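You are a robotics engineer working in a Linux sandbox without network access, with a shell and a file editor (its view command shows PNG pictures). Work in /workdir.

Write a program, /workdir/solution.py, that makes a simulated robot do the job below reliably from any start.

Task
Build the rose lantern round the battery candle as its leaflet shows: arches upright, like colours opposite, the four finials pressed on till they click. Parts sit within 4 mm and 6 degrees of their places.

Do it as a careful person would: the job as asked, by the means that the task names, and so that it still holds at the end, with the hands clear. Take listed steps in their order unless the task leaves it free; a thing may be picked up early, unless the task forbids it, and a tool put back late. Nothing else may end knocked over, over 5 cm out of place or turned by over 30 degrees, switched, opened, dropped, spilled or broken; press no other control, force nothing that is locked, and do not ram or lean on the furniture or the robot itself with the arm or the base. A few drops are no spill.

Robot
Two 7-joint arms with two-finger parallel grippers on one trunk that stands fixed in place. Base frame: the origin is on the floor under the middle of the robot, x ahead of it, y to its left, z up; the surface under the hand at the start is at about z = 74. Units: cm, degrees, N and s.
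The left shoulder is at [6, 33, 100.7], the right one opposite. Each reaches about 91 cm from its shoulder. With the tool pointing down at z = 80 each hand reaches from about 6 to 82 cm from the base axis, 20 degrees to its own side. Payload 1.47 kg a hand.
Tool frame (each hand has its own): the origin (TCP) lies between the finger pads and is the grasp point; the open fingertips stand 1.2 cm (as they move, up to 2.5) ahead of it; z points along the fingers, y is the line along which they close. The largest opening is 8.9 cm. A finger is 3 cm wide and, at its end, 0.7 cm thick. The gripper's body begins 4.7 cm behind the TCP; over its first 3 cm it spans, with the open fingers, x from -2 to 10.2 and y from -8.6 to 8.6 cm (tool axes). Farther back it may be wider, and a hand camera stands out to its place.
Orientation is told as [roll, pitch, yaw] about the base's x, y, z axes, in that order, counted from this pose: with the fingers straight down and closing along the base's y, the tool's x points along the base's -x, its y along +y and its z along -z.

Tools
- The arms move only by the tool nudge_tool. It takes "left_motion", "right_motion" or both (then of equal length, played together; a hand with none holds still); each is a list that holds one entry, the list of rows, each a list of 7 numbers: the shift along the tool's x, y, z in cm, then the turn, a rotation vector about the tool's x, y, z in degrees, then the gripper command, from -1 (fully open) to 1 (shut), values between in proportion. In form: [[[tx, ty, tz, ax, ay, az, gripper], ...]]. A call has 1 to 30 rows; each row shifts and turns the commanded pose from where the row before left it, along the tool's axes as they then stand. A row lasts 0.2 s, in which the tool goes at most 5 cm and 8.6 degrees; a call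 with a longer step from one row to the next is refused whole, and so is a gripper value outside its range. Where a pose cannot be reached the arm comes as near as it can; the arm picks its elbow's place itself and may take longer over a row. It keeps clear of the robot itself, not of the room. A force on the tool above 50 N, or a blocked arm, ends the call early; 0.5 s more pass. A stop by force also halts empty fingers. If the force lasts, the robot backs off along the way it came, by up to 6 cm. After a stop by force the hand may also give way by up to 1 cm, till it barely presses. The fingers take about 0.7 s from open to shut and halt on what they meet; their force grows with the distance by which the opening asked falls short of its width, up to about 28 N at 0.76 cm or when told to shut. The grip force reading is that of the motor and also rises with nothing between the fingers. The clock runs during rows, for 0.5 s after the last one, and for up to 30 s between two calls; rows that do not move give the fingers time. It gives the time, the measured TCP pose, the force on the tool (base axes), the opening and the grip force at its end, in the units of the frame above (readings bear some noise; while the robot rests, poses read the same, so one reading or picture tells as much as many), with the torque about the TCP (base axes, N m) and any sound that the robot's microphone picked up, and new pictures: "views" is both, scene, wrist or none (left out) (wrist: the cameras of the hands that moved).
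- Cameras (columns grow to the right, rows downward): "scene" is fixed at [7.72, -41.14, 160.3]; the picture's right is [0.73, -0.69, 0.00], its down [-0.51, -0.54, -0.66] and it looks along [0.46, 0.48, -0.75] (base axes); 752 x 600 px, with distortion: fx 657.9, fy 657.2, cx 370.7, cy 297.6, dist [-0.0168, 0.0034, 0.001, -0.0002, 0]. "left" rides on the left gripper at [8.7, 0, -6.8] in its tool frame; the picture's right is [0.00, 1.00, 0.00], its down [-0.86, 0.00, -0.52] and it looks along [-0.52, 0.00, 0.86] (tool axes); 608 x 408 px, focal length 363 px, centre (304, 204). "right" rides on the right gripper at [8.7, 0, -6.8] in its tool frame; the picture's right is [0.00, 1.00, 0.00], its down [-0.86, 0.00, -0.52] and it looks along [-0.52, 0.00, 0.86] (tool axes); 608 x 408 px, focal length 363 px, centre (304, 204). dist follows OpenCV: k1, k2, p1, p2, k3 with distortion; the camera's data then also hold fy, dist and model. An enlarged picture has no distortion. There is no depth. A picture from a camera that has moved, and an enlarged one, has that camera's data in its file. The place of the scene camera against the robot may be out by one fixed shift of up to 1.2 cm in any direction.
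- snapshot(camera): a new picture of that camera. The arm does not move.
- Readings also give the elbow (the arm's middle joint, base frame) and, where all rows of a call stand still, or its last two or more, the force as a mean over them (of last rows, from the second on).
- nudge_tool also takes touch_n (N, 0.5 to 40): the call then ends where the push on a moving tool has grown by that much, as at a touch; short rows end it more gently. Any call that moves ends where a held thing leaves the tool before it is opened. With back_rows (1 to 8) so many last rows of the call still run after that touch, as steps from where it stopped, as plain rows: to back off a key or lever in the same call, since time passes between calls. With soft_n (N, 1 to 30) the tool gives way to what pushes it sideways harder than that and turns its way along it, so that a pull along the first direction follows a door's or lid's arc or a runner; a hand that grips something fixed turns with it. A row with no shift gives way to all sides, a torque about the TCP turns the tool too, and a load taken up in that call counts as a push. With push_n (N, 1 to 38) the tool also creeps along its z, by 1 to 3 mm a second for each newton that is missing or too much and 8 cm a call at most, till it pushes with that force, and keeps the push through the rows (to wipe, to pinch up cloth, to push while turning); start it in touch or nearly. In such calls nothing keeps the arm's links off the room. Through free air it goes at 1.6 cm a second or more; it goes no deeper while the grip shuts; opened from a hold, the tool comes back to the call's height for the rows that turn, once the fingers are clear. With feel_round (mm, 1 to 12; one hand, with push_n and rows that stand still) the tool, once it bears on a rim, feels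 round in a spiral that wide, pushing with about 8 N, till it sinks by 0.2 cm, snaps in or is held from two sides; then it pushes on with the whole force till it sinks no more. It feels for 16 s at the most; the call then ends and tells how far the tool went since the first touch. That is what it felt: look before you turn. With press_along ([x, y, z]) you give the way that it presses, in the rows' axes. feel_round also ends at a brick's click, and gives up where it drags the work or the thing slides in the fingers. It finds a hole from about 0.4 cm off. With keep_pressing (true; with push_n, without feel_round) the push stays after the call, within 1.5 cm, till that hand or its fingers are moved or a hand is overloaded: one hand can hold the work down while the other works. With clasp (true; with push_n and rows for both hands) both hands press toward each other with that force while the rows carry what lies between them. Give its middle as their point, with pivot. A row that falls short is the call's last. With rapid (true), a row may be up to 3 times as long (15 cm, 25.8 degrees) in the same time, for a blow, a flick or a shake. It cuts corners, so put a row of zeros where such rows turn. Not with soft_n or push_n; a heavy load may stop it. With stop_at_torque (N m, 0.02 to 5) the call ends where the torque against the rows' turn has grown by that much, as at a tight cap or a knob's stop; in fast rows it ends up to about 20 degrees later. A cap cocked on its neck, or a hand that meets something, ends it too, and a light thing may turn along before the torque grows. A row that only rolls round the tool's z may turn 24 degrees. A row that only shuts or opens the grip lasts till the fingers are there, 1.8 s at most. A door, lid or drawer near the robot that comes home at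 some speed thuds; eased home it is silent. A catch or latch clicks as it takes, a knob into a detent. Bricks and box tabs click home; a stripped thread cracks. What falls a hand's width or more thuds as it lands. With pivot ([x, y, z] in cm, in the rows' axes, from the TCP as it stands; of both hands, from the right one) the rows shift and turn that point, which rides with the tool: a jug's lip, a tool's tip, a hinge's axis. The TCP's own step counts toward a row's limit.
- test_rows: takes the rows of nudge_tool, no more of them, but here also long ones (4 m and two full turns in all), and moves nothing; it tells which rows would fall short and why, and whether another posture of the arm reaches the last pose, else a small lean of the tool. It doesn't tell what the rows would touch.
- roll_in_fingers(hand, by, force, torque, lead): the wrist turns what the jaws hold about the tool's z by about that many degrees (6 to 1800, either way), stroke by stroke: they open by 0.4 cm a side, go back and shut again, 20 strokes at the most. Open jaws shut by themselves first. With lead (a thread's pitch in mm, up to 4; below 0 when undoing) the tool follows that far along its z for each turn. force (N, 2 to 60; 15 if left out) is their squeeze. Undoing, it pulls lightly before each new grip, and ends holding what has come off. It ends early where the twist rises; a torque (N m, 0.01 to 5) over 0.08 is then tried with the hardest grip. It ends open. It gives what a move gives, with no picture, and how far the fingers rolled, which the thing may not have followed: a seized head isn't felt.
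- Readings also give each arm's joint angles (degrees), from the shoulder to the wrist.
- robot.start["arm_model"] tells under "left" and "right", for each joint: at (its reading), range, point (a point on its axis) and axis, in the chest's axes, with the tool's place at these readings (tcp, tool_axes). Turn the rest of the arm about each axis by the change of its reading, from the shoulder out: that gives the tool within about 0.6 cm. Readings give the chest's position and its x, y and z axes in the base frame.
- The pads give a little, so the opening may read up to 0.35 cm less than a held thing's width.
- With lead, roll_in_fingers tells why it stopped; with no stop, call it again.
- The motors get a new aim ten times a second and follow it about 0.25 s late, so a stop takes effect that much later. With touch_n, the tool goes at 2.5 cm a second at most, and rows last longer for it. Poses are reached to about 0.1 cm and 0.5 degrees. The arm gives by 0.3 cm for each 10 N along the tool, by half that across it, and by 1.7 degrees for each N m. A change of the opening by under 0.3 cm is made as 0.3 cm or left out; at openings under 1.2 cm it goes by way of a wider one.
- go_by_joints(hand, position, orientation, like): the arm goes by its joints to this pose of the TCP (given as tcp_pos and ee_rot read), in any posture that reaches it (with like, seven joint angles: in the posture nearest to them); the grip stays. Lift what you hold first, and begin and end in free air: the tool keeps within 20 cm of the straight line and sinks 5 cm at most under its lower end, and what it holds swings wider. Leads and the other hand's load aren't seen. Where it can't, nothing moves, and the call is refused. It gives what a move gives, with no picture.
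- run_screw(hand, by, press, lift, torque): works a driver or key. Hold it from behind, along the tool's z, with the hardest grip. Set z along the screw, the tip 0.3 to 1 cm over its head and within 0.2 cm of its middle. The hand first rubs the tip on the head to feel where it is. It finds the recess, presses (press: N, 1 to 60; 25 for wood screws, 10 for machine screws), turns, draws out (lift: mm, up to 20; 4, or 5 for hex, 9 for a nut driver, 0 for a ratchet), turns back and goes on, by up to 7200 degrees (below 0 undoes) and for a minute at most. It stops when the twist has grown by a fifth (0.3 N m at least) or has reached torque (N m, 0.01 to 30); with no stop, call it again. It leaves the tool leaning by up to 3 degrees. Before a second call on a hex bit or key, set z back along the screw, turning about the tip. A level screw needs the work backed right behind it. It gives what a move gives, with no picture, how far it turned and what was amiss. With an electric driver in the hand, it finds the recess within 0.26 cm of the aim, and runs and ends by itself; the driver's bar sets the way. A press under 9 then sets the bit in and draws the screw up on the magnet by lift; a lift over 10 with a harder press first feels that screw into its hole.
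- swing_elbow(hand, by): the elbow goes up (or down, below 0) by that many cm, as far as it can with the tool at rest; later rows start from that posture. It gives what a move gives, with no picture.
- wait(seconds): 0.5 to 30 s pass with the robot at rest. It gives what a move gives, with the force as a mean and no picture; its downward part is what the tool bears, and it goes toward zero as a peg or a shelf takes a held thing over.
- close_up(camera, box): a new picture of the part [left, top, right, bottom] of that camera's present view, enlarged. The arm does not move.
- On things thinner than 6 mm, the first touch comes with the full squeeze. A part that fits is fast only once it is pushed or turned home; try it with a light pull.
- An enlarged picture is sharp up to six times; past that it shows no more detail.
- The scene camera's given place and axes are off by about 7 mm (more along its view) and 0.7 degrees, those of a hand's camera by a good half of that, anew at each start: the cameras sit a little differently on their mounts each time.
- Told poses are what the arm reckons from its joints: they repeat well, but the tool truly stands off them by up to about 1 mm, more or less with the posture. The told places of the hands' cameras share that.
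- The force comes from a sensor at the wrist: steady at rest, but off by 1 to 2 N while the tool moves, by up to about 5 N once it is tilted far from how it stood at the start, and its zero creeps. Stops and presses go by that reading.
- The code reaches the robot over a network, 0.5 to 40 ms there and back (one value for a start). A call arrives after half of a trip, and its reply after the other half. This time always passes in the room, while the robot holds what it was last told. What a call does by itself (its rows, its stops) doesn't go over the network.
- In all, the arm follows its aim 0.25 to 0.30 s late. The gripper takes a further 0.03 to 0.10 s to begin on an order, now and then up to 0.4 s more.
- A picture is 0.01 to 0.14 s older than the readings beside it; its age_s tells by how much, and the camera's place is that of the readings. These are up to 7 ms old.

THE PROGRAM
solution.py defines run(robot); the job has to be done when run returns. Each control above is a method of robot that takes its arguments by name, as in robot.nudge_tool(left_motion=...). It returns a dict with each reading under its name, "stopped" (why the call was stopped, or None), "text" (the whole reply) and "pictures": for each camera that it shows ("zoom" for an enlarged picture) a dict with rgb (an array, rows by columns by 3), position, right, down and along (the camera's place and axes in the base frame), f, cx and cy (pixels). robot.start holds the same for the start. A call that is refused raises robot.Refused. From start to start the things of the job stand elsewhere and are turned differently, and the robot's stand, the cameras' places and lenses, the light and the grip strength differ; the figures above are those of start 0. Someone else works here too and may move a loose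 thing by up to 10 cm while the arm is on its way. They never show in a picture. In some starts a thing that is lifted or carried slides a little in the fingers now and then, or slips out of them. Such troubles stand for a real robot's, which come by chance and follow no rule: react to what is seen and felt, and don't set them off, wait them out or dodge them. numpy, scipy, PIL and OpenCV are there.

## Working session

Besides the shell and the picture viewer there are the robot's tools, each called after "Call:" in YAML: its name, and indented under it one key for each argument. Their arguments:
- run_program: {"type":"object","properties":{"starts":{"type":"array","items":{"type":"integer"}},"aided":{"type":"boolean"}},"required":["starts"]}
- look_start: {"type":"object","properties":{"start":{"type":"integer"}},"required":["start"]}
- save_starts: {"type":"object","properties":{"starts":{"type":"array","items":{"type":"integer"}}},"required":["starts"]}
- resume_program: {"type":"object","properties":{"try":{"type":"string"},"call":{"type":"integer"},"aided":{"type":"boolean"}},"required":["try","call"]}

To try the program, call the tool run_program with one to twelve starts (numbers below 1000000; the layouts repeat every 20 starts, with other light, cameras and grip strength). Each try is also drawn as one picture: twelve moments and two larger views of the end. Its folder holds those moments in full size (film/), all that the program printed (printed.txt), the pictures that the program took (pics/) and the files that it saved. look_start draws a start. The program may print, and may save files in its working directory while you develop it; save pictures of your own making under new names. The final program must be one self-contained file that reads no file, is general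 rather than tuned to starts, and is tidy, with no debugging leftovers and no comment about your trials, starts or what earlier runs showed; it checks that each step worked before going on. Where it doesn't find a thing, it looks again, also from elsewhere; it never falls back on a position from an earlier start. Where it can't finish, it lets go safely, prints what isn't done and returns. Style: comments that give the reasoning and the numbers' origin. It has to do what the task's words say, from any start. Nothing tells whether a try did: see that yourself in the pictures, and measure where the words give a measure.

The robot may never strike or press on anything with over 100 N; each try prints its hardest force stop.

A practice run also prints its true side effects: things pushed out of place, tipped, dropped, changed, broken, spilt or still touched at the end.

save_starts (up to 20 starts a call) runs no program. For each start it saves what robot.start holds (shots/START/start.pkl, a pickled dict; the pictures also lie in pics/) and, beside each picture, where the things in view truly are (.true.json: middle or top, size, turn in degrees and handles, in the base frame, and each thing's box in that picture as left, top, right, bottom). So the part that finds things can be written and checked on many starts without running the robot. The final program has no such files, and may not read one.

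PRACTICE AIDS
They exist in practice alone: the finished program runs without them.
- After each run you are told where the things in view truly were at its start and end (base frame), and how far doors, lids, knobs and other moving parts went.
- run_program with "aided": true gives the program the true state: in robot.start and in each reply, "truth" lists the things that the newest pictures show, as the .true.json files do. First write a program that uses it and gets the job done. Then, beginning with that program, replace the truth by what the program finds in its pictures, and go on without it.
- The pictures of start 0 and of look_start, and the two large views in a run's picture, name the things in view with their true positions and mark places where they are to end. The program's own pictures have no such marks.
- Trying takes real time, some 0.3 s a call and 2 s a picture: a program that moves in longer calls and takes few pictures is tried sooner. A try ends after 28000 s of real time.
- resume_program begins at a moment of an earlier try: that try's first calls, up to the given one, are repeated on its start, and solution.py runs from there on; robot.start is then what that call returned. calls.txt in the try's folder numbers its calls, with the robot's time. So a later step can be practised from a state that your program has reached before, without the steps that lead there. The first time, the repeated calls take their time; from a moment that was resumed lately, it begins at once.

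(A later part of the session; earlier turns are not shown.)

View /workdir/tmp/a.png

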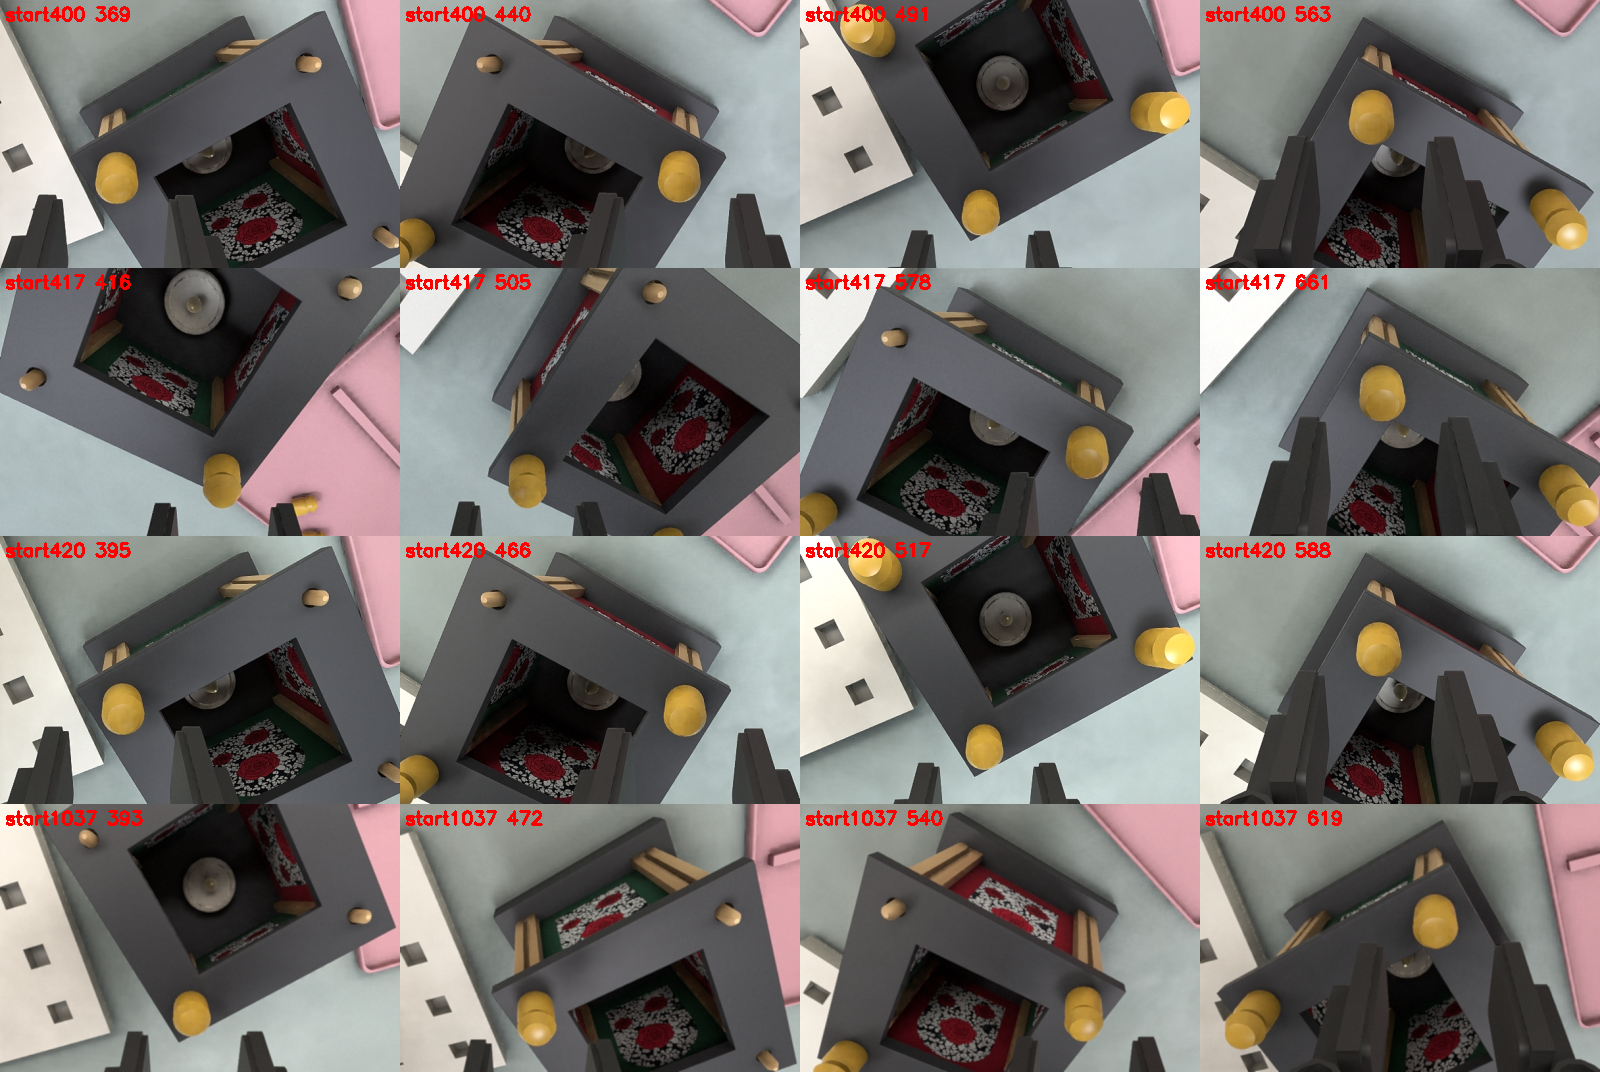

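```bash
cd /workdir && python -m py_compile solution.py && grep -n "^import\|^from" solution.py; echo ---; grep -n -i -E "open\(|pickle|imread|imwrite|np\.load|np\.save|truth|debug|TODO|trial|start [0-9]+|run [0-9]+|earlier run|practice" solution.py; echo ---; grep -n "print(" solution.py; echo ---; sed -n 1,30p solution.py; echo ---; for d in runs/053_* runs/054_*; do cmp -s $d/solution.py solution.py || echo "differs $d"; echo "$d: $(tr '\n' '|' < $d/printed.txt)"; done
```

```text
6:import contextlib
7:import functools
8:import heapq
9:import itertools
11:import cv2
12:import numpy as np
13:from scipy import ndimage
14:from scipy.spatial.transform import Rotation
---
1574:            found = [Part(shape, pose) for pose in poses if self.in_the_open(pose.p) and lean(pose) < LEANING]
1596:                 if self.in_the_open(pose.p) and all(flat_distance(pose.p, p) > 2 for p in flames)]
1620:    def in_the_open(self, p):
---
2156:                print(f"{'Looking again' if stale else 'Trying another way'}: {trouble}.")
2173:        print("Not done: " + ", ".join(left) + "." if left else "Done: the lantern is built.")
---
"""Builds the rose lantern: candle, posts, red panels, green panels, crown, finials (the leaflet's order).

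Every part is found by its colour, measured by fitting its edges in the hand cameras' pictures, lined up with
its place while both are in one picture, set in by touch, and checked. Units: cm, degrees, N.
"""
import contextlib
import functools
import heapq
import itertools

import cv2
import numpy as np
from scipy import ndimage
from scipy.spatial.transform import Rotation

X, Y, Z = np.eye(3)
SIGNS = np.array(list(itertools.product((-1, 1), repeat=3)))    # a box's corners

# The robot, from its description.
TABLE = 74.0
FULL_OPEN, EMPTY = 8.89, 0.08    # openings; the second is under half of the thinnest part
CAMERA_AT = np.array([8.7, 0.0, -6.8])
CAMERA_AXES = np.array([[0, 1, 0], [-0.855, 0, -0.518], [-0.518, 0, 0.855]]).T    # right, down, along
FOCAL, HALF_PICTURE = 362.6, np.array([304.0, 204.0])

# The kit, measured in enlarged pictures.
PLINTH_HIGH, SOCKET_DEEP, RECESS_DEEP = 2.4, 1.6, 0.5
CORNERS = np.array([[4.5, 4.5, 0], [-4.5, 4.5, 0], [-4.5, -4.5, 0], [4.5, -4.5, 0]])
POST_WIDE, POST_FOOT, POST_SHOULDER, POST_LONG = 1.6, 1.6, 11.6, 13.4
PANEL_WIDE, PANEL_HIGH, PANEL_THICK = 8.0, 9.9, 0.2
---
runs/053_start1030: Looking again: the red panel slipped out of the fingers.|Looking again: the crown slipped out of the fingers.|Done: the lantern is built.|
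runs/053_start1037: Done: the lantern is built.|
runs/053_start329: Looking again: the finial isn't where it was seen.|Done: the lantern is built.|
runs/053_start403: Done: the lantern is built.|
runs/053_start404: Done: the lantern is built.|
runs/053_start405: Done: the lantern is built.|
runs/053_start406: Done: the lantern is built.|
runs/053_start407: Done: the lantern is built.|
runs/053_start408: Done: the lantern is built.|
runs/053_start411: Done: the lantern is built.|
runs/053_start412: Done: the lantern is built.|
runs/053_start413: Trying another way: the fingers met something on their way to the finial.|Done: the lantern is built.|
runs/054_start400: Done: the lantern is built.|
runs/054_start401: Looking again: the candle slipped out of the fingers.|Done: the lantern is built.|
runs/054_start402: Looking again: the candle isn't where it was seen.|Done: the lantern is built.|
runs/054_start409: Looking again: the post slipped out of the fingers.|Looking again: the finial isn't where it was seen.|Done: the lantern is built.|
runs/054_start410: Looking again: the crown slipped out of the fingers.|Done: the lantern is built.|
runs/054_start414: Done: the lantern is built.|
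runs/054_start415: Done: the lantern is built.|
runs/054_start416: Looking again: the finial isn't where it was seen.|Done: the lantern is built.|
runs/054_start417: Looking again: the finial isn't where it was seen.|Done: the lantern is built.|
runs/054_start418: Looking again: the candle isn't where it was seen.|Done: the lantern is built.|
runs/054_start419: Done: the lantern is built.|
runs/054_start420: Looking again: the crown slipped out of the fingers.|Done: the lantern is built.|
```

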